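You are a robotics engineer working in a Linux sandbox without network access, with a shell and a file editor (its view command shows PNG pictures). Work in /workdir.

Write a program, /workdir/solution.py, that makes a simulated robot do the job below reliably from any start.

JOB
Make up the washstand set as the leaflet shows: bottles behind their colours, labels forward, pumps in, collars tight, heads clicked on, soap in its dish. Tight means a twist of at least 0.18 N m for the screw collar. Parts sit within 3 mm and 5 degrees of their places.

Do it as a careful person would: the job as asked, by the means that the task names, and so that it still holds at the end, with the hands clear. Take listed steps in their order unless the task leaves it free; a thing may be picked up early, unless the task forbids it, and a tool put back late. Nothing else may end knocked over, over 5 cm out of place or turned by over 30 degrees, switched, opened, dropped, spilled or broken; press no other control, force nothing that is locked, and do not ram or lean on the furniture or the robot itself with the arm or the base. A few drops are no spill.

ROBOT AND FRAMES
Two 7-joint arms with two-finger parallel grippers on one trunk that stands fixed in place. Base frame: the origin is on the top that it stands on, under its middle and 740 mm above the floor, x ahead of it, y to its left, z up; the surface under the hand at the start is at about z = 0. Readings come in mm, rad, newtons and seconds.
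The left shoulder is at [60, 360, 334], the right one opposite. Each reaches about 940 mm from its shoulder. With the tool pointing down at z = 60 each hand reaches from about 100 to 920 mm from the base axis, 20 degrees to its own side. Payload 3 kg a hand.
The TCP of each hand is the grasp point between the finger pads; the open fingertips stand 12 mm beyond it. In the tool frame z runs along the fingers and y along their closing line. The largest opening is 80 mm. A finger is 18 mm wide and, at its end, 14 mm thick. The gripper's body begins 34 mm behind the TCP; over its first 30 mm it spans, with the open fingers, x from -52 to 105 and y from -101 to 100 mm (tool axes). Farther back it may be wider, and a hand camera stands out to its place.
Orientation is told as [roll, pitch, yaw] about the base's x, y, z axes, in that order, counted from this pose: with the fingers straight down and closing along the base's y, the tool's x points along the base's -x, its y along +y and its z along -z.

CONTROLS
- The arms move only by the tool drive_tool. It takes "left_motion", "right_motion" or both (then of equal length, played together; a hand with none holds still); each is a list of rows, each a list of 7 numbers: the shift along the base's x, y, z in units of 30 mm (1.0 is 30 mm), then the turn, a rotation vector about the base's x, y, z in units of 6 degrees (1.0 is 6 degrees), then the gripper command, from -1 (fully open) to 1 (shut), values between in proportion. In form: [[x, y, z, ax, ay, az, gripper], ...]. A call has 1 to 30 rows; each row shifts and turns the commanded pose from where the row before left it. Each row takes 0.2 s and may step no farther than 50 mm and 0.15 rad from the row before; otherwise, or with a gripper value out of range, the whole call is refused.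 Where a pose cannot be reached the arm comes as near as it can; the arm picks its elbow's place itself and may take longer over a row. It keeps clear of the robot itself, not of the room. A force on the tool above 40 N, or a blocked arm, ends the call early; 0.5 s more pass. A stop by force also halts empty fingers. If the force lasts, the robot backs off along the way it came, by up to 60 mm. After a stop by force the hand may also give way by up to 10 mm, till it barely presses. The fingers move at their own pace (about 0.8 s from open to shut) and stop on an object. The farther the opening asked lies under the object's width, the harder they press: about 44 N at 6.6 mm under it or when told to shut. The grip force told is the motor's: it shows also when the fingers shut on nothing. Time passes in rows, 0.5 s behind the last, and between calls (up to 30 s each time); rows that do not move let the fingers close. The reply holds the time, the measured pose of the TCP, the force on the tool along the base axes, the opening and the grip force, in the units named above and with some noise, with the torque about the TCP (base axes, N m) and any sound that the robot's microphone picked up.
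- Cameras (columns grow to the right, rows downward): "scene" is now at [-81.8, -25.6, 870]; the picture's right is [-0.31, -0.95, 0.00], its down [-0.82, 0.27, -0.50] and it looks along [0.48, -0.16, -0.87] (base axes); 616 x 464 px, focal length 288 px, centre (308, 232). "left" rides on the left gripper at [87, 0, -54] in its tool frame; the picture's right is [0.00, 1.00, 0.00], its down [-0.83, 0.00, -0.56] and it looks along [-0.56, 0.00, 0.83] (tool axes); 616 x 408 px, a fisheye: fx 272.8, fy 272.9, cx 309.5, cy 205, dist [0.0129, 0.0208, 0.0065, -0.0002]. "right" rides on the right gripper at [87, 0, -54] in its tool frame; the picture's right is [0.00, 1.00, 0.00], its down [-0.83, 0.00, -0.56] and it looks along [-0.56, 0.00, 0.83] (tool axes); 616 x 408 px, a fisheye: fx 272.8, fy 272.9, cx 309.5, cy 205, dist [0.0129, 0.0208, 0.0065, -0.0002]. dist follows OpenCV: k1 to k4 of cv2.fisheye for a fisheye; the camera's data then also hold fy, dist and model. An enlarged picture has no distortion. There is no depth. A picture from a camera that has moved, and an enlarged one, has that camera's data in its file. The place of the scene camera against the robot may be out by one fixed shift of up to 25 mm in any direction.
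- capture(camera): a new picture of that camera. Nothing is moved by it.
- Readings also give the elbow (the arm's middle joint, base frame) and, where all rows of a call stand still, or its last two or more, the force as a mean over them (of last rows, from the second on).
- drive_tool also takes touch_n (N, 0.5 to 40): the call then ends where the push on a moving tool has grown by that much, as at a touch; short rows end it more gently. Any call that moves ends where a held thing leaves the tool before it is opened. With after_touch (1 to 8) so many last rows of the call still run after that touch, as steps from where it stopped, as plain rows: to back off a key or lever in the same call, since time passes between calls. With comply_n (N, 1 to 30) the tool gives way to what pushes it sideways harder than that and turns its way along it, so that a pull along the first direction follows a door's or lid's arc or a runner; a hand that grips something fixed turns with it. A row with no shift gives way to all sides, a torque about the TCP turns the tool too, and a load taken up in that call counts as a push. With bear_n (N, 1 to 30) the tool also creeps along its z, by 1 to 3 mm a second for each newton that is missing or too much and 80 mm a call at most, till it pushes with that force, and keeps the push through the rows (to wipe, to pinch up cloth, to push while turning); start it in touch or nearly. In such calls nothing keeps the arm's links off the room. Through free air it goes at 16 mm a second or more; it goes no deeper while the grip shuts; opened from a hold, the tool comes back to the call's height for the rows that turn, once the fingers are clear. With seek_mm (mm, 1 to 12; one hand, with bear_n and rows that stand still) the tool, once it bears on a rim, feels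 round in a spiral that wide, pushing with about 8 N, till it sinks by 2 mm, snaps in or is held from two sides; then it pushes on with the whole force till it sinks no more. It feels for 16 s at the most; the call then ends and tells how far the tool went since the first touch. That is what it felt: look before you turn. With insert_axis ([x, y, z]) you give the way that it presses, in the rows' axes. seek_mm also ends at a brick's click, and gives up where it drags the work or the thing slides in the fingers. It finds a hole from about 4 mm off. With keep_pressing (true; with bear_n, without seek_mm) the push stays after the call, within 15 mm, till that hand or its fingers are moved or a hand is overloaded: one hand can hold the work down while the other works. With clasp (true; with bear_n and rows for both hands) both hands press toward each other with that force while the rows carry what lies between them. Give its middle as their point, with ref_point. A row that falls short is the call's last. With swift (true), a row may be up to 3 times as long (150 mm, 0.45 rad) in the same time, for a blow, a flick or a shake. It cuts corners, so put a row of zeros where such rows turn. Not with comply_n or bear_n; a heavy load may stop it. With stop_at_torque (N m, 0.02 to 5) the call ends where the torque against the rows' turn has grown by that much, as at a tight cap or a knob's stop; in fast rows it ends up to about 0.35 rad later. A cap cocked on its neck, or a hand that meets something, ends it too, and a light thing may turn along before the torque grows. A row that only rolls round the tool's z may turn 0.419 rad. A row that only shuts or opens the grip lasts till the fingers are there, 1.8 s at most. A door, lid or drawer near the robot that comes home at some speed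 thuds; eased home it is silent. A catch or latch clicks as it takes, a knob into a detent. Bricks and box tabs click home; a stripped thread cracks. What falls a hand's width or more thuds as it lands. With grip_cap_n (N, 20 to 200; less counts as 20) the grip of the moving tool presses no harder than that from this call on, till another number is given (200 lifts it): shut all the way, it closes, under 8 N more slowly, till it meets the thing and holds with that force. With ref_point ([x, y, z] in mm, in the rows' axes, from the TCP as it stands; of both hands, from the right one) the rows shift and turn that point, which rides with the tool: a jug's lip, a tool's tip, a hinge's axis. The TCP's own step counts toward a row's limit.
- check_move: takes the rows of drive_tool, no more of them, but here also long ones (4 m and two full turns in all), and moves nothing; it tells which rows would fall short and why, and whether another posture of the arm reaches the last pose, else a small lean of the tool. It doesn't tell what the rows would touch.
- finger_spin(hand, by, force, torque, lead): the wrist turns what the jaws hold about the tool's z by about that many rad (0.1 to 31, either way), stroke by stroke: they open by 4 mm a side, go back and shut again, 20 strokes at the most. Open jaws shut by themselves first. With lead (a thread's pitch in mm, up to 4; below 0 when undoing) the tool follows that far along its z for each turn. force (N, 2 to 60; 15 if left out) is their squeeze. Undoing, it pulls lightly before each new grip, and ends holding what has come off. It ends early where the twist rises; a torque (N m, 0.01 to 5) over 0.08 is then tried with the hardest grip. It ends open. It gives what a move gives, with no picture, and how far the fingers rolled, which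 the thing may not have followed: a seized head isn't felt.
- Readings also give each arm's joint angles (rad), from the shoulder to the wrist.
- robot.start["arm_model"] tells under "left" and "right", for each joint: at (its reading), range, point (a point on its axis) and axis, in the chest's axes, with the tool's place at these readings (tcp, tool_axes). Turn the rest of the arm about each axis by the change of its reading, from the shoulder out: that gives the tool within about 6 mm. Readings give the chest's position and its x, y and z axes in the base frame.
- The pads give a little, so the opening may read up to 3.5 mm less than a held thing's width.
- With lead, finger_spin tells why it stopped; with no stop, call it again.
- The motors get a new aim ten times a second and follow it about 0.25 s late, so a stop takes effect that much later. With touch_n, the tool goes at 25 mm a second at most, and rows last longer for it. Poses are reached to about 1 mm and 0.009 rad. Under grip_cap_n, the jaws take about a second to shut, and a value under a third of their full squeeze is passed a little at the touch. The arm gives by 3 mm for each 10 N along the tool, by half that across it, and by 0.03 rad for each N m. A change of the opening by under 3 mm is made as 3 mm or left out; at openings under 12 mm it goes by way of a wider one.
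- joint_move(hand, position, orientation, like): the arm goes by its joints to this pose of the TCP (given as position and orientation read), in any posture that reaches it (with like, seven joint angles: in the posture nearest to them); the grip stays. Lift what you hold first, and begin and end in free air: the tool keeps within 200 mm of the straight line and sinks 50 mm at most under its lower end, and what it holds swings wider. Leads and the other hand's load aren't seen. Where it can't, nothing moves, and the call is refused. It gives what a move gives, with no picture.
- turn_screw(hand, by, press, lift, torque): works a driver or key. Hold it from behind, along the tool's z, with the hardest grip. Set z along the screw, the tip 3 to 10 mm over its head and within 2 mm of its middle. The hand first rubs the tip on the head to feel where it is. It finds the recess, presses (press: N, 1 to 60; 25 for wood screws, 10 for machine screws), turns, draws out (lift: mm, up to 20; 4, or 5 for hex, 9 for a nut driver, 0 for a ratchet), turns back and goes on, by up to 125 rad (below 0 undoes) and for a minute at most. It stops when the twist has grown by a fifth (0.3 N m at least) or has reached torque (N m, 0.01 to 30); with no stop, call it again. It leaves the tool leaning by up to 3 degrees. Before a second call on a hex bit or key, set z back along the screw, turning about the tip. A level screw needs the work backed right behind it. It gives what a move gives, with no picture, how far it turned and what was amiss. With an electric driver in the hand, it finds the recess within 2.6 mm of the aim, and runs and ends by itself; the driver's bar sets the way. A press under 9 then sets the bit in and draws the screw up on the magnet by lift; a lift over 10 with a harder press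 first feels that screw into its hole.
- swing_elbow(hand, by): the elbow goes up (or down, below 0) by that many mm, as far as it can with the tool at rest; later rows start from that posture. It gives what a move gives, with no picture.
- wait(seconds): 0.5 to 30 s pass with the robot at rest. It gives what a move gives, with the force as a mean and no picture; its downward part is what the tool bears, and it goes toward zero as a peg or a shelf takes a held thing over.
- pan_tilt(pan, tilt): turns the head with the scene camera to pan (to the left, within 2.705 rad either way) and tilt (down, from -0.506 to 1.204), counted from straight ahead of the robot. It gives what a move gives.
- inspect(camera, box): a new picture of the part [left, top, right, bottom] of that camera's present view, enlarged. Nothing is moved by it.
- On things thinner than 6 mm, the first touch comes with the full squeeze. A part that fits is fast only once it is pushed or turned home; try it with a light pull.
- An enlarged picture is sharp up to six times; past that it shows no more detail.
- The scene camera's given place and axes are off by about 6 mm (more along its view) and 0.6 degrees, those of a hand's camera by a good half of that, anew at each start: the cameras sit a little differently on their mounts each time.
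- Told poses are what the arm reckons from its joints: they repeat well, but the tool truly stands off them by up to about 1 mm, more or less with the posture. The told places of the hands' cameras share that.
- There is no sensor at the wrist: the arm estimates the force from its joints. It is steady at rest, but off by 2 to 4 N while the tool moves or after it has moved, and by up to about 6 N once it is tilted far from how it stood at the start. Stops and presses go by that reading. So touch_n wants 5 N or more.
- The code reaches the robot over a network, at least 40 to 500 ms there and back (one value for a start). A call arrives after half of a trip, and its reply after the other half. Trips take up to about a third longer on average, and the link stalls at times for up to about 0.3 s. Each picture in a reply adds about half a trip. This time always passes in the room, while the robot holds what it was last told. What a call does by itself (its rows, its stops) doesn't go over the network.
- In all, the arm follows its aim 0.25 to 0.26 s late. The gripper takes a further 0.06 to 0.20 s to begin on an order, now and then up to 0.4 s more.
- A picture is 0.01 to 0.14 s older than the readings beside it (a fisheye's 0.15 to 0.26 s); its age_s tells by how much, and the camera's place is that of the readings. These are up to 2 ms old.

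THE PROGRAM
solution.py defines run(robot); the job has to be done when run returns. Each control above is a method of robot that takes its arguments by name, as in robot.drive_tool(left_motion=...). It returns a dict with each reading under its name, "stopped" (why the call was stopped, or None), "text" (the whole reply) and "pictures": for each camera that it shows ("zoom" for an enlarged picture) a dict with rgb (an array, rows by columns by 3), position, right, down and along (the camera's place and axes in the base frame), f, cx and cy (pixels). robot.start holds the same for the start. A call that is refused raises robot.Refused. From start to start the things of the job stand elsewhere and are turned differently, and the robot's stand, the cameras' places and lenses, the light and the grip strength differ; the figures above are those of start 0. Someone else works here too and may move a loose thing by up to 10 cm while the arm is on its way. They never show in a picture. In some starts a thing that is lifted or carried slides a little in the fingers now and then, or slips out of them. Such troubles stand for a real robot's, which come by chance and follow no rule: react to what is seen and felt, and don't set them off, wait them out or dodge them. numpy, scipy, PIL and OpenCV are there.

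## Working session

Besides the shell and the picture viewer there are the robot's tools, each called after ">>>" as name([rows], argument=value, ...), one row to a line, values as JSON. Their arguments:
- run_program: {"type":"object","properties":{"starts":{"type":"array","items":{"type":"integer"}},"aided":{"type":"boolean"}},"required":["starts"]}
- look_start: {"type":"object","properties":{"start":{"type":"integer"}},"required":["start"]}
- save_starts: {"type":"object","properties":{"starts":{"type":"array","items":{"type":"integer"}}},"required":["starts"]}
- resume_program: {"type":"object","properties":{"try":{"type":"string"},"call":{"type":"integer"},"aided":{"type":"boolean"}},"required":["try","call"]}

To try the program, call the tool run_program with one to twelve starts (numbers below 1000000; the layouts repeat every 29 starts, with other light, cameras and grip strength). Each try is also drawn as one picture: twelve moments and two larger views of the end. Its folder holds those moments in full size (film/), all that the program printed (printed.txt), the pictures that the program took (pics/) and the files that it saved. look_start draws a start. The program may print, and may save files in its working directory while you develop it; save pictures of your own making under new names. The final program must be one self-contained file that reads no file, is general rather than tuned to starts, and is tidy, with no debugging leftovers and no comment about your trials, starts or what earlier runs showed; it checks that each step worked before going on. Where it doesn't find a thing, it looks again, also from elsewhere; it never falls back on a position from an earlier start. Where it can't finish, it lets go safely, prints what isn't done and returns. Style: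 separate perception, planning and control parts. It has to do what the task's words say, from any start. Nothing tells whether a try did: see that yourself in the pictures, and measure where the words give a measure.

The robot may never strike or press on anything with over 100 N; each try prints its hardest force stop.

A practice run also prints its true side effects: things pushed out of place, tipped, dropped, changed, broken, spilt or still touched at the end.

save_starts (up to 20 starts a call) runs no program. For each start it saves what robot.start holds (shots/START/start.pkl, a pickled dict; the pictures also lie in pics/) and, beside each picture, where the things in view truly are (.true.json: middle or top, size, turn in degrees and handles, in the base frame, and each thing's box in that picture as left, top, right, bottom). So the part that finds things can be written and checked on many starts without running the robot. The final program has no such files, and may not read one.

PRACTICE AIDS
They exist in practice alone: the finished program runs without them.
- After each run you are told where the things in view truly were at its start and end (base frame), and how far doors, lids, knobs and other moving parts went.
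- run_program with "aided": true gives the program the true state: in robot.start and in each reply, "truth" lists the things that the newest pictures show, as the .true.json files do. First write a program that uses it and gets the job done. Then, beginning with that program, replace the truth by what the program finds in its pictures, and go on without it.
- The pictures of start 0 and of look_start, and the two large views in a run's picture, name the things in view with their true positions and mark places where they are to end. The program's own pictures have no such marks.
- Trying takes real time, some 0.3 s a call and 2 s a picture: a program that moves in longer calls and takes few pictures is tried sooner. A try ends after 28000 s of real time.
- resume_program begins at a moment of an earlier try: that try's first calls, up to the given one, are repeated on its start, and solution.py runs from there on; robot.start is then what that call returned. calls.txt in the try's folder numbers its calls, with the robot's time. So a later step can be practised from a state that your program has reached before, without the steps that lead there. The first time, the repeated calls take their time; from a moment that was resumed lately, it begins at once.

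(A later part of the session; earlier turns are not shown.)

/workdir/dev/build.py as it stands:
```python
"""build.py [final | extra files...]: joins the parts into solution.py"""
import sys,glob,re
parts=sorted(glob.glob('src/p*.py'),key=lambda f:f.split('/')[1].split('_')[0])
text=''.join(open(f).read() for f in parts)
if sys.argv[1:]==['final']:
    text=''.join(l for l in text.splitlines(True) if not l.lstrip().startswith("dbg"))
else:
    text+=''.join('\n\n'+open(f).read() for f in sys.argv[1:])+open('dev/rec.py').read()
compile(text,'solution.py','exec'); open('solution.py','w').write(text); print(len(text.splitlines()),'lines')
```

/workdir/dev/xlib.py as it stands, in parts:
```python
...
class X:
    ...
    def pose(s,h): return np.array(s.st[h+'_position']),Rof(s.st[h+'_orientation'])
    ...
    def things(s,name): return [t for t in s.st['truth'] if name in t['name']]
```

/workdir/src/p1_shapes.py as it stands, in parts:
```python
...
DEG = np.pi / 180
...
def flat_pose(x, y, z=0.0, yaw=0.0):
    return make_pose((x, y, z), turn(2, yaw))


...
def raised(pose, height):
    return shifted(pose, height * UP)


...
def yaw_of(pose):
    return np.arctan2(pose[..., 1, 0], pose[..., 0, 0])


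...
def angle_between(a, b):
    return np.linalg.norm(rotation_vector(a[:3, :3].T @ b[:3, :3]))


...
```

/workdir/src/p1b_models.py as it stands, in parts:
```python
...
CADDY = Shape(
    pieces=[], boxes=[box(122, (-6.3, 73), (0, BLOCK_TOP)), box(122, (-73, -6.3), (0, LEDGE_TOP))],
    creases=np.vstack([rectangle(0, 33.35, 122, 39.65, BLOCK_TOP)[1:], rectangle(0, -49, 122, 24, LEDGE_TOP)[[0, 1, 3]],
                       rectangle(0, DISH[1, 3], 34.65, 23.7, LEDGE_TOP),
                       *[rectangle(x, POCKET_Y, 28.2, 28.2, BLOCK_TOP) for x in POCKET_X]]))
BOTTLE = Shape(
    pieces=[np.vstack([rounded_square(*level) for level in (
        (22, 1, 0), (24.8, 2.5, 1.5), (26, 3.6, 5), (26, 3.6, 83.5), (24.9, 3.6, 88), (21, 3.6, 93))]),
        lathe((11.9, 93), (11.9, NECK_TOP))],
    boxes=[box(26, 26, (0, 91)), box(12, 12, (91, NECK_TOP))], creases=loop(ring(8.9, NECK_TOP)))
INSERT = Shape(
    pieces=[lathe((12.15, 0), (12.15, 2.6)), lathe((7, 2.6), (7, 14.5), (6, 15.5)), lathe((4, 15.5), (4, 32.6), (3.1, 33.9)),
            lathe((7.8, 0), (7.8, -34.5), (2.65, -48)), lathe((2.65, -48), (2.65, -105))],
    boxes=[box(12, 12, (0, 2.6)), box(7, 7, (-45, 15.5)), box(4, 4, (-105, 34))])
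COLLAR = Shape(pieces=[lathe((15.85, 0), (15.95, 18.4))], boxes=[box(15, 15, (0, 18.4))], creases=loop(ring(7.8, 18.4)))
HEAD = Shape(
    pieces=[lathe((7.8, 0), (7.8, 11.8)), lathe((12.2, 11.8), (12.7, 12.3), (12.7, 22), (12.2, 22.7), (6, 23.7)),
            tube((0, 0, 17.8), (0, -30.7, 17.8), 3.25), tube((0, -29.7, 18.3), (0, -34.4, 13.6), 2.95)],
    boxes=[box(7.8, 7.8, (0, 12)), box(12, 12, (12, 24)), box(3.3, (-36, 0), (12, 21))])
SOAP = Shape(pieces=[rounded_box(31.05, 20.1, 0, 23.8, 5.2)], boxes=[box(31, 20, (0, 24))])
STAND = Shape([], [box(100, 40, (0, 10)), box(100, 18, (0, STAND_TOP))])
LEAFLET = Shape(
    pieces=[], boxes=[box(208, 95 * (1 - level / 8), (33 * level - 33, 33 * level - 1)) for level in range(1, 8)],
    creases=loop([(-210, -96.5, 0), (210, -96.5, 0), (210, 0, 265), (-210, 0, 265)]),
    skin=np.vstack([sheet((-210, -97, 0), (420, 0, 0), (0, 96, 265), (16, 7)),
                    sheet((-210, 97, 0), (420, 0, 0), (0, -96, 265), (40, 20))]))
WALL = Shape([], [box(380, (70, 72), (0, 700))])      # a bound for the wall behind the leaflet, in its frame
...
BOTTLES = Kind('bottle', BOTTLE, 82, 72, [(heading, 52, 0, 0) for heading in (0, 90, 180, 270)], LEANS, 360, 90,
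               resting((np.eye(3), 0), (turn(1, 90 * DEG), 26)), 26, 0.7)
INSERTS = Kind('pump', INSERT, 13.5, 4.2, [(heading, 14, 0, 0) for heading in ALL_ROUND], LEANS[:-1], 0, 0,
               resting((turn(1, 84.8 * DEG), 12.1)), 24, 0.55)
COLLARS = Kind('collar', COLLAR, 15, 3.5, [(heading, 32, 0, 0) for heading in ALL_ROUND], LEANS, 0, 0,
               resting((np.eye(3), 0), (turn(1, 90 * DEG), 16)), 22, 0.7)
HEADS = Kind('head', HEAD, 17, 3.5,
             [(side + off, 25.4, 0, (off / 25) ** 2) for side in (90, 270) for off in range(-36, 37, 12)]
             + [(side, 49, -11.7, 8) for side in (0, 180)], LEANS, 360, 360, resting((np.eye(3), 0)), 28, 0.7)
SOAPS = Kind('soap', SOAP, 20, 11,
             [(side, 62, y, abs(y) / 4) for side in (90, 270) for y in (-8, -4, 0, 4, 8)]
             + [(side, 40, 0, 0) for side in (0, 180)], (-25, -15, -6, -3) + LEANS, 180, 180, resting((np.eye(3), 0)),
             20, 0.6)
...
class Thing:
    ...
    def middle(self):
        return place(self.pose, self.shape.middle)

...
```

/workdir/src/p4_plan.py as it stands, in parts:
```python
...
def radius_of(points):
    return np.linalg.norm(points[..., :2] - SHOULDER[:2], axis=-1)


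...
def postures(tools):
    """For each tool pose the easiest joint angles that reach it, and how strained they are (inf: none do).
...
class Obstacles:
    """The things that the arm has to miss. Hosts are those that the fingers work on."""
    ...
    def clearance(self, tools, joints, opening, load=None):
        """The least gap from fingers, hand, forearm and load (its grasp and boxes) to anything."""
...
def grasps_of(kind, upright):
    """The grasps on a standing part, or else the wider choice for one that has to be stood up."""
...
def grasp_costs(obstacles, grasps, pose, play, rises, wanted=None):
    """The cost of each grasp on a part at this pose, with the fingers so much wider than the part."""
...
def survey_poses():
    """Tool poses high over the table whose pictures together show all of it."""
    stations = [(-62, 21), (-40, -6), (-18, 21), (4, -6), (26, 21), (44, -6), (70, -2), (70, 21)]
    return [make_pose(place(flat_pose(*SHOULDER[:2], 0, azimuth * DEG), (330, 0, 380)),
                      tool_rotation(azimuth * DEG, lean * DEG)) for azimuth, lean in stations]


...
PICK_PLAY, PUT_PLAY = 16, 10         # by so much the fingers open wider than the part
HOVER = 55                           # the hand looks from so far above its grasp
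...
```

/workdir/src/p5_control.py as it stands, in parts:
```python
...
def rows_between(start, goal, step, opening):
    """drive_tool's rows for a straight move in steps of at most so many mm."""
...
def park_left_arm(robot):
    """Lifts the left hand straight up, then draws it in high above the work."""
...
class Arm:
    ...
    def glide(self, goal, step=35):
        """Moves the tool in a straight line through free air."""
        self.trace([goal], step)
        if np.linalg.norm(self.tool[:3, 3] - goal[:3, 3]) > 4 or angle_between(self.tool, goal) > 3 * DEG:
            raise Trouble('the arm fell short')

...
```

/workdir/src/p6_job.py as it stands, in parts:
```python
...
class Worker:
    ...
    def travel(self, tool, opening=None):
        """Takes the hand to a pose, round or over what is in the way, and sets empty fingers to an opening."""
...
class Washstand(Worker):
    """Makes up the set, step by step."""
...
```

View /workdir/tmp/a.png

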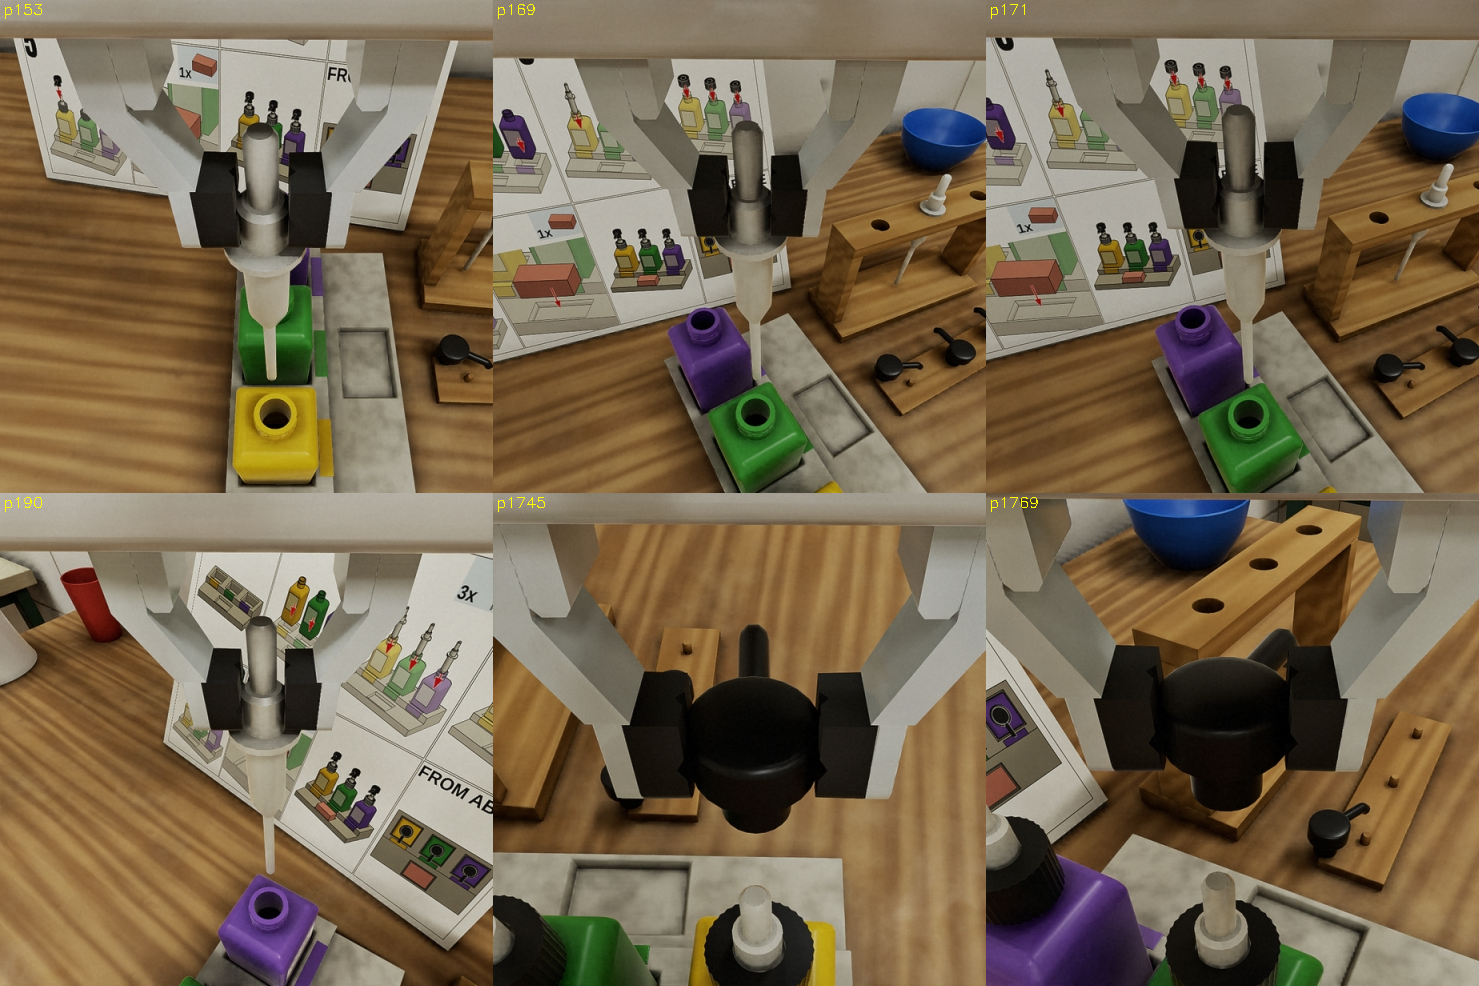

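```bash
cd /workdir && cat > dev/probe.py <<'E'
def true_pose(t):
    n=t['name']; x,y,z=t['centre']; a=t['yaw']*DEG
    if 'pump head' in n: return flat_pose(x-11.5*np.sin(a),y+11.5*np.cos(a),z-12,a)
    if 'insert' in n: return flat_pose(x,y,z+35.5,a)
    return flat_pose(x,y,t['foot_top_z'][0],a)
def true_things(ts):
    out=[]
    for t in ts:
        n=t['name']; T=true_pose(t)
        if 'caddy' in n: out.append(Thing('caddy',CADDY,T,'pale'))
        elif 'bottle' in n: out.append(Thing(n.split()[0]+' bottle',BOTTLE,T,n.split()[0],BOTTLES))
        elif 'insert' in n: out.append(Thing('pump',INSERT,T,'pale',INSERTS))
        elif 'collar' in n: out.append(Thing('collar',COLLAR,T,'black',COLLARS))
        elif 'pump head' in n: out.append(Thing('head',HEAD,T,'black',HEADS))
        elif 'soap' in n: out.append(Thing('soap',SOAP,T,'pink',SOAPS))
        elif 'leaflet' in n: out+=[Thing('leaflet',LEAFLET,T),Thing('wall',WALL,T)]
    ins=[t for t in out if t.kind is INSERTS]
    if len(ins)==3: out.append(Thing('stand',STAND,flat_pose(*np.mean([t.pose[:2,3] for t in ins],0),0,yaw_of(ins[0].pose))))
    return out
def run(robot):
    park_left_arm(robot); w=Washstand(robot); arm=w.arm
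    arm.glide(raised(arm.tool, max(0, 380 - arm.tool[2, 3])))
    seen={}
    for tool in survey_poses():
        w.travel(tool,80)
        for t in arm.reading['truth']: seen[t['name'],tuple(t['centre'])]=t
    w.scene.things+=true_things(seen.values()); things=w.scene.things; body=Obstacles(things[:2]); res=[]
    for part in [t for t in things if t.kind and t.kind is not INSERTS]:
        g=grasps_of(part.kind,True); c=grasp_costs(Obstacles(things,[part]),g,part.pose,PICK_PLAY,{0,HOVER})+g.costs
        if not(radius_of(part.middle)<300 or np.linalg.norm(part.middle[:2])<190): continue
        order=[i for i in np.argsort(c) if np.isfinite(c[i])]; done=[]
        for i in order:
            if len(done)>=4: break
            if any(angle_between(g.poses[i],g.poses[j])<25*DEG for j in done): continue
            done.append(i); T=part.pose@g.poses[i]; op=min(80,g.widths[i]+PICK_PLAY)
            two=np.array([raised(T,HOVER),T]); q,st=postures(two)
            gaps=[Obstacles([b]).clearance(raised(two,0),q,op) for b in things[:2]]
            try:
                w.travel(two[0],op); r=robot.check_move(right_motion=rows_between(arm.aim,T,11,op)); out=' | '.join(l for l in r['text'].split('\n') if not l.startswith(('t:','left_','right_','chest','head pan','right joints','left joints')))[:330]
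            except Trouble as e: out='TROUBLE '+str(e)[:60]
            res.append((part.name,two,q,op,out))
            print(part.name,'r',round(radius_of(part.middle)),'c',round(c[i],1),'q',q[1],'mast',gaps[0].round(),'foot',gaps[1].round(),out,file=open('probe.txt','a'))
    import pickle; pickle.dump(res,open('probe.pkl','wb'))
E
sed -i 's/if odd and name!=.check_move.: print/if odd and name!="check_move" and not globals().get("QUIET"): print/; s/s.log.append((name,k,str(e))); print(\(.*\)); raise/s.log.append((name,k,str(e))); globals().get("QUIET") or print(\1); raise/' dev/rec.py; echo "QUIET=True" >> dev/probe.py; python3 dev/build.py dev/probe.py
```

```text
1655 lines
```

>>> run_program(starts=[0,3,7,12,13,15], aided=true)

```text
start 0: the program ran to its end; ended at 70 s after 40 calls; force stops 0; side effects: none; picture: runs/014_start0/film.png
truly, at the start (base frame, mm): cement caddy middle [432.0, -274.0, 18.0], turned 50.0 degrees; yellow pump bottle middle [255.0, 68.0, 57.0], turned 28.0 degrees; pump insert middle [614.0, -295.0, 89.0], turned -46.0 degrees; green pump bottle middle [140.0, 29.0, 57.0], turned -28.0 degrees; pump insert middle [656.0, -338.0, 89.0], turned -46.0 degrees; purple pump bottle middle [329.0, -16.0, 57.0], turned -161.0 degrees; pump insert middle [698.0, -381.0, 89.0], turned -46.0 degrees; pink soap cake middle [115.0, -130.0, 12.0], turned 127.0 degrees; screw collar middle [402.0, -482.0, 9.0], turned -61.0 degrees; pump head middle [535.0, -356.0, 20.0], turned 24.0 degrees; screw collar middle [458.0, -516.0, 9.0], turned -18.0 degrees; pump head middle [583.0, -405.0, 20.0], turned 138.0 degrees; screw collar middle [487.0, -596.0, 9.0], turned -19.0 degrees; pump head middle [629.0, -447.0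, 20.0], turned 138.0 degrees; washstand set leaflet middle [560.0, 8.0, 133.0], turned -51.0 degrees; peg board middle [575.0, -414.0, 8.0], turned -42.0 degrees
truly, at the end (base frame, mm): cement caddy middle [432.0, -274.0, 18.0], turned 50.0 degrees; yellow pump bottle middle [255.0, 68.0, 57.0], turned 28.0 degrees; pump insert middle [614.0, -295.0, 89.0], turned -46.0 degrees; green pump bottle middle [140.0, 29.0, 57.0], turned -28.0 degrees; pump insert middle [656.0, -338.0, 89.0], turned -46.0 degrees; purple pump bottle middle [329.0, -16.0, 57.0], turned -161.0 degrees; pump insert middle [698.0, -381.0, 89.0], turned -46.0 degrees; pink soap cake middle [115.0, -130.0, 12.0], turned 127.0 degrees; screw collar middle [402.0, -482.0, 9.0], turned -61.0 degrees; pump head middle [535.0, -356.0, 20.0], turned 24.0 degrees; screw collar middle [458.0, -516.0, 9.0], turned -18.0 degrees; pump head middle [583.0, -405.0, 20.0], turned 138.0 degrees; screw collar middle [487.0, -596.0, 9.0], turned -19.0 degrees; pump head middle [629.0, -447.0, 20.0], turned 138.0 degrees
calls 40 pictures 0 cpu 3

start 3: the program ran to its end; ended at 78 s after 33 calls; force stops 0; side effects: none; picture: runs/014_start3/film.png
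truly, at the start (base frame, mm): cement caddy middle [284.0, -171.0, 18.0], turned 164.0 degrees; yellow pump bottle middle [204.0, 154.0, 57.0], turned -43.0 degrees; pump insert middle [527.0, -245.0, 89.0], turned -32.0 degrees; green pump bottle middle [104.0, 84.0, 57.0], turned -64.0 degrees; pump insert middle [578.0, -277.0, 89.0], turned -32.0 degrees; purple pump bottle middle [302.0, 74.0, 57.0], turned 15.0 degrees; pump insert middle [629.0, -308.0, 89.0], turned -32.0 degrees; pink soap cake middle [396.0, -26.0, 12.0], turned 147.0 degrees; screw collar middle [375.0, -394.0, 9.0], turned -28.0 degrees; pump head middle [441.0, -300.0, 20.0], turned 134.0 degrees; screw collar middle [340.0, -472.0, 9.0], turned -48.0 degrees; pump head middle [484.0, -345.0, 20.0], turned 134.0 degrees; screw collar middle [435.0, -438.0, 9.0], turned -102.0 degrees; pump head middle [530.0, -396.0, 20.0], turned -35.0 degrees; washstand set leaflet middle [527.0, 77.0, 133.0], turned -48.0 degrees; pump stand middle [578.0, -277.0, 62.0], turned -32.0 degrees
truly, at the end (base frame, mm): cement caddy middle [284.0, -171.0, 18.0], turned 164.0 degrees; yellow pump bottle middle [204.0, 154.0, 57.0], turned -43.0 degrees; pump insert middle [527.0, -245.0, 89.0], turned -32.0 degrees; green pump bottle middle [104.0, 84.0, 57.0], turned -64.0 degrees; pump insert middle [578.0, -277.0, 89.0], turned -32.0 degrees; purple pump bottle middle [302.0, 74.0, 57.0], turned 15.0 degrees; pump insert middle [629.0, -308.0, 89.0], turned -32.0 degrees; pink soap cake middle [396.0, -26.0, 12.0], turned 147.0 degrees; screw collar middle [375.0, -394.0, 9.0], turned -28.0 degrees; pump head middle [441.0, -300.0, 20.0], turned 134.0 degrees; screw collar middle [340.0, -472.0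, 9.0], turned -48.0 degrees; pump head middle [484.0, -345.0, 20.0], turned 134.0 degrees; screw collar middle [435.0, -438.0, 9.0], turned -102.0 degrees; pump head middle [530.0, -396.0, 20.0], turned -35.0 degrees; washstand set leaflet middle [527.0, 77.0, 133.0], turned -48.0 degrees; tall cup middle [170.0, 509.0, 48.0], turned -45.0 degrees
calls 33 pictures 0 cpu 3

start 7: the program ran to its end; ended at 25 s after 15 calls; force stops 0; side effects: none; picture: runs/014_start7/film.png
truly, at the start (base frame, mm): cement caddy middle [341.0, -159.0, 18.0], turned -139.0 degrees; yellow pump bottle middle [273.0, 32.0, 57.0], turned -23.0 degrees; pump insert middle [572.0, -248.0, 89.0], turned -52.0 degrees; green pump bottle middle [68.0, -128.0, 57.0], turned -15.0 degrees; pump insert middle [609.0, -295.0, 89.0], turned -52.0 degrees; purple pump bottle middle [217.0, -80.0, 57.0], turned -44.0 degrees; pump insert middle [646.0, -342.0, 89.0], turned -52.0 degrees; pink soap cake middle [419.0, -320.0, 12.0], turned 55.0 degrees; screw collar middle [379.0, -412.0, 9.0], turned -44.0 degrees; pump head middle [534.0, -399.0, 20.0], turned 135.0 degrees; screw collar middle [479.0, -355.0, 9.0], turned -6.0 degrees; pump head middle [577.0, -443.0, 20.0], turned 135.0 degrees; screw collar middle [415.0, -525.0, 9.0], turned -53.0 degrees; pump head middle [621.0, -487.0, 20.0], turned 135.0 degrees; washstand set leaflet middle [588.0, 50.0, 133.0], turned -41.0 degrees; pump stand middle [609.0, -295.0, 62.0], turned -52.0 degrees
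truly, at the end (base frame, mm): cement caddy middle [341.0, -159.0, 18.0], turned -139.0 degrees; yellow pump bottle middle [273.0, 32.0, 57.0], turned -23.0 degrees; pump insert middle [572.0, -248.0, 89.0], turned -52.0 degrees; green pump bottle middle [68.0, -128.0, 57.0], turned -15.0 degrees; pump insert middle [609.0, -295.0, 89.0], turned -52.0 degrees; purple pump bottle middle [217.0, -80.0, 57.0], turned -44.0 degrees; pump insert middle [646.0, -342.0, 89.0], turned -52.0 degrees; pink soap cake middle [419.0, -320.0, 12.0], turned 55.0 degrees; screw collar middle [379.0, -412.0, 9.0], turned -44.0 degrees; pump head middle [534.0, -399.0, 20.0], turned 135.0 degrees; screw collar middle [479.0, -355.0, 9.0], turned -6.0 degrees; pump head middle [577.0, -443.0, 20.0], turned 135.0 degrees; screw collar middle [415.0, -525.0, 9.0], turned -53.0 degrees; pump head middle [621.0, -487.0, 20.0], turned 135.0 degrees
calls 15 pictures 0 cpu 3

start 12: the program ran to its end; ended at 110 s after 54 calls; force stops 0; side effects: none; picture: runs/014_start12/film.png
truly, at the start (base frame, mm): cement caddy middle [329.0, -250.0, 18.0], turned 73.0 degrees; yellow pump bottle middle [425.0, 106.0, 57.0], turned -9.0 degrees; pump insert middle [438.0, -499.0, 89.0], turned -90.0 degrees; green pump bottle middle [258.0, 64.0, 57.0], turned -119.0 degrees; pump insert middle [438.0, -559.0, 89.0], turned -90.0 degrees; purple pump bottle middle [350.0, -51.0, 57.0], turned 82.0 degrees; pump insert middle [438.0, -619.0, 89.0], turned -90.0 degrees; pink soap cake middle [17.0, -166.0, 12.0], turned 89.0 degrees; screw collar middle [173.0, -395.0, 9.0], turned -105.0 degrees; pump head middle [305.0, -505.0, 20.0], turned 88.0 degrees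; screw collar middle [144.0, -521.0, 9.0], turned -95.0 degrees; pump head middle [302.0, -567.0, 20.0], turned 88.0 degrees; screw collar middle [62.0, -604.0, 9.0], turned -83.0 degrees; pump head middle [300.0, -629.0, 20.0], turned 88.0 degrees; washstand set leaflet middle [599.0, -185.0, 133.0], turned -94.0 degrees; pump stand middle [438.0, -559.0, 62.0], turned -90.0 degrees
truly, at the end (base frame, mm): cement caddy middle [329.0, -250.0, 18.0], turned 73.0 degrees; yellow pump bottle middle [425.0, 106.0, 57.0], turned -9.0 degrees; pump insert middle [438.0, -499.0, 89.0], turned -90.0 degrees; green pump bottle middle [258.0, 64.0, 57.0], turned -119.0 degrees; pump insert middle [438.0, -559.0, 89.0], turned -90.0 degrees; purple pump bottle middle [350.0, -51.0, 57.0], turned 82.0 degrees; pump insert middle [438.0, -619.0, 89.0], turned -90.0 degrees; pink soap cake middle [17.0, -166.0, 12.0], turned 89.0 degrees; screw collar middle [173.0, -395.0, 9.0], turned -105.0 degrees; pump head middle [305.0, -505.0, 20.0], turned 88.0 degrees; screw collar middle [144.0, -521.0, 9.0], turned -95.0 degrees; pump head middle [302.0, -567.0, 20.0], turned 88.0 degrees; screw collar middle [62.0, -604.0, 9.0], turned -83.0 degrees; pump head middle [300.0, -629.0, 20.0], turned 88.0 degrees; peg board middle [291.0, -566.0, 8.0], turned -92.0 degrees; pump stand middle [438.0, -559.0, 62.0], turned -90.0 degrees
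calls 54 pictures 0 cpu 7

start 13: the program ran to its end; ended at 116 s after 67 calls; force stops 0; side effects: none; picture: runs/014_start13/film.png
truly, at the start (base frame, mm): cement caddy middle [358.0, -259.0, 18.0], turned 91.0 degrees; yellow pump bottle middle [377.0, 66.0, 57.0], turned -62.0 degrees; pump insert middle [406.0, -467.0, 89.0], turned -73.0 degrees; green pump bottle middle [201.0, 4.0, 57.0], turned -114.0 degrees; pump insert middle [424.0, -524.0, 89.0], turned -73.0 degrees; purple pump bottle middle [324.0, -42.0, 57.0], turned 123.0 degrees; pump insert middle [441.0, -581.0, 89.0], turned -73.0 degrees; pink soap cake middle [202.0, -177.0, 12.0], turned 94.0 degrees; screw collar middle [198.0, -373.0, 9.0], turned -122.0 degrees; pump head middle [299.0, -475.0, 20.0], turned 95.0 degrees; screw collar middle [178.0, -465.0, 9.0], turned -68.0 degrees; pump head middle [298.0, -540.0, 20.0], turned -55.0 degrees; screw collar middle [206.0, -618.0, 9.0], turned -97.0 degrees; pump head middle [311.0, -599.0, 20.0], turned 95.0 degrees; washstand set leaflet middle [568.0, -103.0, 133.0], turned -84.0 degrees; pump stand middle [424.0, -524.0, 62.0], turned -73.0 degrees
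truly, at the end (base frame, mm): cement caddy middle [358.0, -259.0, 18.0], turned 91.0 degrees; yellow pump bottle middle [377.0, 66.0, 57.0], turned -62.0 degrees; pump insert middle [406.0, -467.0, 89.0], turned -73.0 degrees; green pump bottle middle [201.0, 4.0, 57.0], turned -114.0 degrees; pump insert middle [424.0, -524.0, 89.0], turned -73.0 degrees; purple pump bottle middle [324.0, -42.0, 57.0], turned 123.0 degrees; pump insert middle [441.0, -581.0, 89.0], turned -73.0 degrees; pink soap cake middle [202.0, -177.0, 12.0], turned 94.0 degrees; screw collar middle [198.0, -373.0, 9.0], turned -122.0 degrees; pump head middle [299.0, -475.0, 20.0], turned 95.0 degrees; screw collar middle [178.0, -465.0, 9.0], turned -68.0 degrees; pump head middle [298.0, -540.0, 20.0], turned -55.0 degrees; screw collar middle [206.0, -618.0, 9.0], turned -97.0 degrees; pump head middle [311.0, -599.0, 20.0], turned 95.0 degrees; peg board middle [294.0, -538.0, 8.0], turned -85.0 degrees; pump stand middle [424.0, -524.0, 62.0], turned -73.0 degrees
calls 67 pictures 0 cpu 8

start 15: the program ran to its end; ended at 133 s after 73 calls; force stops 0; side effects: none; picture: runs/014_start15/film.png
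truly, at the start (base frame, mm): cement caddy middle [308.0, -279.0, 18.0], turned -4.0 degrees; yellow pump bottle middle [357.0, -59.0, 57.0], turned -71.0 degrees; pump insert middle [377.0, -481.0, 89.0], turned -84.0 degrees; green pump bottle middle [127.0, -25.0, 57.0], turned 57.0 degrees; pump insert middle [384.0, -541.0, 89.0], turned -84.0 degrees; purple pump bottle middle [251.0, -80.0, 57.0], turned -63.0 degrees; pump insert middle [390.0, -600.0, 89.0], turned -84.0 degrees; pink soap cake middle [100.0, -132.0, 12.0], turned -158.0 degrees; screw collar middle [151.0, -476.0, 9.0], turned -62.0 degrees; pump head middle [265.0, -519.0, 20.0], turned 87.0 degrees; screw collar middle [111.0, -545.0, 9.0], turned -61.0 degrees; pump head middle [261.0, -581.0, 20.0], turned 87.0 degrees; screw collar middle [178.0, -620.0, 9.0], turned -104.0 degrees; pump head middle [258.0, -643.0, 20.0], turned 87.0 degrees; washstand set leaflet middle [588.0, -304.0, 133.0], turned -95.0 degrees; peg board middle [250.0, -580.0, 8.0], turned -93.0 degrees
truly, at the end (base frame, mm): cement caddy middle [308.0, -279.0, 18.0], turned -4.0 degrees; yellow pump bottle middle [357.0, -59.0, 57.0], turned -71.0 degrees; pump insert middle [377.0, -481.0, 89.0], turned -84.0 degrees; green pump bottle middle [127.0, -25.0, 57.0], turned 57.0 degrees; pump insert middle [384.0, -541.0, 89.0], turned -84.0 degrees; purple pump bottle middle [251.0, -80.0, 57.0], turned -63.0 degrees; pump insert middle [390.0, -600.0, 89.0], turned -84.0 degrees; pink soap cake middle [100.0, -132.0, 12.0], turned -158.0 degrees; screw collar middle [151.0, -476.0, 9.0], turned -62.0 degrees; pump head middle [265.0, -519.0, 20.0], turned 87.0 degrees; screw collar middle [111.0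, -545.0, 9.0], turned -61.0 degrees; pump head middle [261.0, -581.0, 20.0], turned 87.0 degrees; screw collar middle [178.0, -620.0, 9.0], turned -104.0 degrees; pump head middle [258.0, -643.0, 20.0], turned 87.0 degrees; peg board middle [250.0, -580.0, 8.0], turned -93.0 degrees; pump stand middle [384.0, -541.0, 62.0], turned -84.0 degrees
calls 73 pictures 0 cpu 9
```

```bash
cd /workdir; for d in runs/014_*; do echo $d; cut -c1-330 $d/probe.txt; done | head -90
```

```text
runs/014_start0
green bottle r 397 c 5.0 q [1.37 0.13 0.   2.73 0.   0.29 0.29] mast [34. 18.] foot [60. 60.] every row is in reach
green bottle r 397 c 5.0 q [ 1.37  0.13 -0.    2.73  0.    0.29 -1.28] mast [35. 18.] foot [60. 60.] every row is in reach
green bottle r 397 c 5.0 q [ 1.37  0.13  0.    2.73  0.    0.29 -2.86] mast [34. 18.] foot [60. 60.] every row is in reach
green bottle r 397 c 5.1 q [ 1.72  0.13 -0.32  2.73  0.15  0.29  1.75] mast [26. 16.] foot [60. 60.] every row is in reach
soap r 236 c 5.2 q [ 1.24  0.17  0.07  2.95 -0.87  0.37 -0.04] mast [24. 14.] foot [60. 14.] TROUBLE joint_move was refused: it found no way there; nothing moved
soap r 236 c 6.4 q [ 2.43  0.33 -0.72  2.91  1.98  0.29 -2.45] mast [60. 14.] foot [60. 14.] TROUBLE joint_move was refused: it found no way there; nothing moved
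soap r 236 c 6.9 q [-0.45  0.73  0.99  2.95 -2.02  0.47 -2.87] mast [43. 14.] foot [60. 14.] every row is in reach
soap r 236 c 7.8 q [ 0.05  0.38  0.91  2.94 -2.11  0.4  -0.77] mast [19. 11.] foot [60. 14.] TROUBLE joint_move was refused: it found no way there; nothing moved
runs/014_start12
soap r 199 c 6.6 q [ 0.84  0.29  0.48  2.95 -2.05  0.15 -1.34] mast [39. 14.] foot [60. 14.] TROUBLE no free way for the arm
soap r 199 c 7.4 q [ 1.91  0.2   0.09  2.95  2.09  0.16 -0.08] mast [36. 14.] foot [15. 14.] TROUBLE no free way for the arm
soap r 199 c 7.4 q [ 1.91  0.2   0.09  2.95  2.09  0.16 -3.22] mast [36. 14.] foot [15. 14.] TROUBLE no free way for the arm
soap r 199 c 8.9 q [ 0.84  0.29  0.48  2.95 -2.05  0.15  1.81] mast [45. 14.] foot [10. 10.] TROUBLE no free way for the arm
collar r 118 c 12.2 q [-0.44  0.48 -0.49  2.94 -2.   -0.29 -1.04] mast [60.  6.] foot [9. 6.] TROUBLE no free way for the arm
collar r 118 c 12.3 q [-0.18  0.32 -0.34  2.96  0.68  0.8  -0.21] mast [60.  6.] foot [14.  6.] TROUBLE joint_move was refused: it found no way there; nothing moved
collar r 118 c 12.3 q [-0.86  0.59  0.81  2.89  2.04 -0.39  1.32] mast [60.  6.] foot [13.  6.] TROUBLE no free way for the arm
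collar r 118 c 14.1 q [ 1.4   0.74 -1.    2.95  1.03  0.97 -0.82] mast [60.  6.] foot [12.  4.] TROUBLE no free way for the arm
head r 285 c 4.0 q [-0.25  0.19 -0.29  2.96 -0.19  0.16 -0.31] mast [60. 17.] foot [60. 17.] every row is in reach
head r 285 c 4.8 q [-0.5   0.24 -0.3   2.96 -0.98 -0.09 -2.93] mast [60. 19.] foot [60. 19.] TROUBLE joint_move was refused: it found no way there; nothing moved
head r 285 c 5.2 q [ 0.42  0.28 -0.78  2.91 -0.13  0.29 -0.62] mast [60. 16.] foot [60. 16.] every row is in reach
head r 285 c 5.3 q [-0.43  0.18 -0.1   2.95  0.02  0.18 -3.24] mast [60. 17.] foot [60. 17.] every row is in reach
collar r 182 c 7.9 q [-1.04  0.36  0.43  2.95  1.74 -0.2   1.15] mast [60.  7.] foot [49.  7.] TROUBLE joint_move was refused: it found no way there; nothing moved
collar r 182 c 8.0 q [-1.39  0.34 -0.22  2.95 -1.78 -0.13 -1.06] mast [60.  7.] foot [39.  7.] TROUBLE joint_move was refused: it found no way there; nothing moved
collar r 182 c 8.0 q [-1.9   0.27  0.66  2.96 -0.64  0.58 -2.83] mast [60.  6.] foot [60.  6.] TROUBLE joint_move was refused: it found no way there; nothing moved
collar r 182 c 8.0 q [-0.39  0.34 -0.11  2.95  1.86 -0.03 -2.26] mast [60.  7.] foot [26.  7.] every row is in reach
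collar r 244 c 5.2 q [-1.19  0.23 -0.16  2.96  0.95  0.17 -0.32] mast [60.  7.] foot [60.  7.] every row is in reach
collar r 244 c 5.2 q [-1.99  0.23  0.2   2.95 -0.96  0.18 -2.78] mast [60.  7.] foot [60.  7.] TROUBLE joint_move was refused: it found no way there; nothing moved
collar r 244 c 5.2 q [-1.99  0.23  0.2   2.95 -0.96  0.18  0.36] mast [60.  7.] foot [60.  7.] every row is in reach
collar r 244 c 5.3 q [-2.35  0.28  0.48  2.95 -0.94  0.19 -2.37] mast [60.  7.] foot [60.  7.] TROUBLE joint_move was refused: it found no way there; nothing moved
runs/014_start13
soap r 232 c 4.1 q [ 0.72  0.17  0.15  2.96 -0.78  0.38  0.01] mast [60. 14.] foot [60. 14.] TROUBLE joint_move was refused: it found no way there; nothing moved
soap r 232 c 4.5 q [ 1.12  0.17 -0.17  2.95  0.89  0.38  0.  ] mast [60. 14.] foot [60. 14.] every row is in reach
soap r 232 c 4.7 q [ 0.72  0.17  0.15  2.96 -0.78  0.38 -3.14] mast [60. 14.] foot [60. 14.] TROUBLE joint_move was refused: it found no way there; nothing moved
soap r 232 c 6.0 q [ 1.44  0.19 -0.38  2.96  1.1   0.32 -3.25] mast [60. 14.] foot [60. 14.] every row is in reach
collar r 139 c 8.9 q [-0.05  0.34 -0.41  2.95 -2.13 -0.07 -1.42] mast [60.  7.] foot [23.  7.] TROUBLE no free way for the arm
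collar r 139 c 9.1 q [-0.46  0.34 -0.14  2.95 -2.18 -0.05 -1.  ] mast [60.  7.] foot [20.  7.] TROUBLE no free way for the arm
collar r 139 c 9.2 q [ 0.37  0.34  0.07  2.95  2.21 -0.04  0.89] mast [60.  7.] foot [20.  7.] TROUBLE no free way for the arm
collar r 139 c 11.2 q [-0.02  0.5   0.52  2.9   1.97 -0.36 -2.2 ] mast [60.  6.] foot [14.  6.] TROUBLE joint_move was refused: it found no way there; nothing moved
head r 266 c 4.4 q [-1.12  0.2   0.44  2.96 -0.73  0.22  0.38] mast [60. 17.] foot [60. 17.] TROUBLE joint_move was refused: it found no way there; nothing moved
head r 266 c 7.6 q [-0.19  0.28 -0.57  2.96 -1.21 -0.16  0.38] mast [60. 19.] foot [60. 19.] TROUBLE no free way for the arm
head r 266 c 8.0 q [-0.4   0.18 -0.21  2.96 -0.98  0.14 -0.14] mast [60. 17.] foot [60. 17.] TROUBLE joint_move was refused: it found no way there; nothing moved
head r 266 c 8.1 q [-1.32  0.23  0.6   2.96 -0.78  0.23 -2.55] mast [60. 17.] foot [60. 17.] TROUBLE joint_move was refused: it found no way there; nothing moved
collar r 158 c 8.1 q [-0.89  0.34 -0.31  2.96 -1.94 -0.11 -1.22] mast [60.  7.] foot [38.  7.] TROUBLE joint_move was refused: it found no way there; nothing moved
collar r 158 c 8.2 q [-0.72  0.34  0.43  2.96  1.9  -0.13  1.35] mast [60.  7.] foot [38.  7.] TROUBLE joint_move was refused: it found no way there; nothing moved
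collar r 158 c 8.6 q [-0.08  0.34 -0.05  2.95  2.06 -0.03  0.83] mast [60.  7.] foot [20.  7.] TROUBLE joint_move was refused: it found no way there; nothing moved
collar r 158 c 8.6 q [-0.08  0.34 -0.05  2.95  2.06 -0.03 -2.31] mast [60.  7.] foot [20.  7.] TROUBLE joint_move was refused: it found no way there; nothing moved
head r 298 c 3.5 q [-1.39  0.31  0.51  2.96 -0.39 -0.06 -1.33] mast [60. 17.] foot [60. 17.] every row is in reach
head r 298 c 3.7 q [-1.41  0.29  0.61  2.95 -0.09 -0.01  1.39] mast [60. 17.] foot [60. 17.] every row is in reach
head r 298 c 5.3 q [-1.83  0.51  1.05  2.96  0.61 -0.15  1.08] mast [60. 16.] foot [60. 16.] every row is in reach
head r 298 c 6.4 q [-0.63  0.23 -0.06  2.96 -0.29 -0.05 -0.59] mast [60. 19.] foot [60. 19.] every row is in reach
collar r 296 c 3.5 q [-1.08  0.28  0.1   2.96  0.28 -0.1   1.47] mast [60.  9.] foot [60.  9.] every row is in reach
collar r 296 c 3.5 q [-1.08  0.28  0.1   2.96  0.28 -0.1  -2.19] mast [60.  9.] foot [60.  9.] every row is in reach
collar r 296 c 3.5 q [-1.03  0.28 -0.1   2.96 -0.28 -0.1  -2.3 ] mast [60.  9.] foot [60.  9.] every row is in reach
collar r 296 c 3.5 q [-1.08  0.28  0.1   2.96  0.28 -0.1   0.17] mast [60.  9.] foot [60.  9.] every row is in reach
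runs/014_start15
green bottle r 342 c 5.0 q [ 1.37  0.02  0.    2.9   0.    0.22 -1.19] mast [41. 24.] foot [60. 60.] every row is in reach
green bottle r 342 c 6.2 q [ 2.44  0.04 -1.02  2.9   0.15  0.23  1.84] mast [14. 14.] foot [60. 60.] every row is in reach
green bottle r 342 c 8.0 q [-0.36  0.49  1.35  2.95 -0.09  0.09  1.63] mast [43. 30.] foot [60. 60.] every row is in reach
green bottle r 342 c 9.1 q [1.18 0.22 0.11 2.51 0.17 1.   0.17] mast [27.  5.] foot [60. 60.] every row is in reach
soap r 231 c 6.3 q [ 0.    0.45  0.86  2.93 -1.94  0.31  0.8 ] mast [59. 14.] foot [60. 14.] TROUBLE no free way for the arm
soap r 231 c 8.7 q [-0.3   0.63  0.96  2.95 -2.17  0.41 -2.34] mast [41.  9.] foot [60. 14.] TROUBLE no free way for the arm
soap r 231 c 13.4 q [ 0.76  0.18  0.49  2.98  2.55  0.47 -3.28] mast [60. 14.] foot [49. 14.] TROUBLE no free way for the arm
soap r 231 c 15.7 q [ 1.55  0.16 -0.12  2.95 -2.07  0.41 -3.17] mast [16.  3.] foot [41. 14.] TROUBLE no free way for the arm
collar r 147 c 8.5 q [-0.76  0.34 -0.5   2.96 -2.02 -0.1  -1.55] mast [60.  7.] foot [31.  7.] every row is in reach
collar r 147 c 8.6 q [-1.18  0.33 -0.22  2.96 -2.06 -0.07 -1.13] mast [60.  7.] foot [28.  7.] TROUBLE joint_move was refused: it found no way there; nothing moved
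collar r 147 c 8.8 q [-0.46  0.34  0.09  2.95  2.11 -0.05  0.96] mast [60.  7.] foot [30.  7.] every row is in reach
collar r 147 c 9.6 q [ 0.59  0.59 -1.02  2.96  1.    0.83 -0.71] mast [60.  6.] foot [26.  6.] TROUBLE no free way for the arm
head r 260 c 5.0 q [-0.03  0.2  -0.55  2.94 -0.22  0.34 -0.32] mast [60. 16.] foot [60. 16.] every row is in reach
head r 260 c 6.0 q [-0.66  0.18 -0.19  2.96 -1.11  0.14 -0.11] mast [60. 17.] foot [60. 17.] TROUBLE joint_move was refused: it found no way there; nothing moved
head r 260 c 6.3 q [-1.43  0.21  0.52  2.96 -0.86  0.24  0.41] mast [60. 17.] foot [60. 17.] TROUBLE joint_move was refused: it found no way there; nothing moved
head r 260 c 7.9 q [-1.64  0.25  0.68  2.95 -0.91  0.26 -2.52] mast [60. 17.] foot [60. 17.] TROUBLE joint_move was refused: it found no way there; nothing moved
collar r 192 c 7.4 q [-1.38  0.2   0.06  2.96 -0.01  0.51 -3.12] mast [60.  6.] foot [60.  6.] every row is in reach
collar r 192 c 7.5 q [-2.32  0.31  0.78  2.96 -0.63  0.53  0.44] mast [60.  6.] foot [57.  6.] every row is in reach
collar r 192 c 7.8 q [-1.96  0.24  0.58  2.96 -0.8   0.54  0.24] mast [60.  6.] foot [58.  6.] every row is in reach
collar r 192 c 7.8 q [-1.13  0.21 -0.2   2.96  0.6   0.53 -3.23] mast [60.  6.] foot [60.  6.] TROUBLE no free way for the arm
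head r 299 c 4.0 q [-0.24  0.23 -0.51  2.93  0.01  0.14 -0.7 ] mast [60. 17.] foot [60. 17.] TROUBLE no free way for the arm
head r 299 c 4.2 q [-0.93  0.24 -0.15  2.93 -0.84 -0.05 -3.32] mast [60. 19.] foot [60. 19.] TROUBLE no free way for the arm
head r 299 c 5.0 q [-0.83  0.24  0.16  2.95  0.71 -0.06 -1.75] mast [60. 19.] foot [60. 19.] TROUBLE no free way for the arm
head r 299 c 5.1 q [-0.83  0.24  0.16  2.95  0.71 -0.06 -0.91] mast [60. 19.] foot [60. 19.] TROUBLE no free way for the arm
collar r 286 c 3.8 q [-1.05  0.29 -0.27  2.95 -0.7  -0.12 -3.26] mast [60.  9.] foot [60.  9.] every row is in reach
collar r 286 c 3.8 q [-1.05  0.29 -0.27  2.95 -0.7  -0.12 -1.42] mast [60.  9.] foot [60.  9.] every row is in reach
collar r 286 c 3.8 q [-1.05  0.29 -0.27  2.95 -0.7  -0.12  0.67] mast [60.  9.] foot [60.  9.] every row is in reach
collar r 286 c 3.8 q [-1.24  0.29  0.27  2.95  0.7  -0.12 -0.9 ] mast [60.  9.] foot [60.  9.] every row is in reach
runs/014_start3
green bottle r 446 c 6.9 q [ 0.6   0.33  0.78  2.54 -0.58  0.42 -3.28] mast [5. 5.] foot [60. 60.] every row is in reach
green bottle r 446 c 7.0 q [0.99 0.3  0.4  2.42 0.27 0.67 0.7 ] mast [30. 27.] foot [60. 60.] every row is in reach
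green bottle r 446 c 7.8 q [ 0.61  0.33  0.75  2.73 -0.07 -0.1  -0.66] mast [5. 5.] foot [60. 60.] every row is in reach
green bottle r 446 c 10.9 q [ 0.68  0.38  0.49  2.7  -0.76 -0.27 -3.28] mast [5. 4.] foot [60. 60.] every row is in reach
runs/014_start7
```

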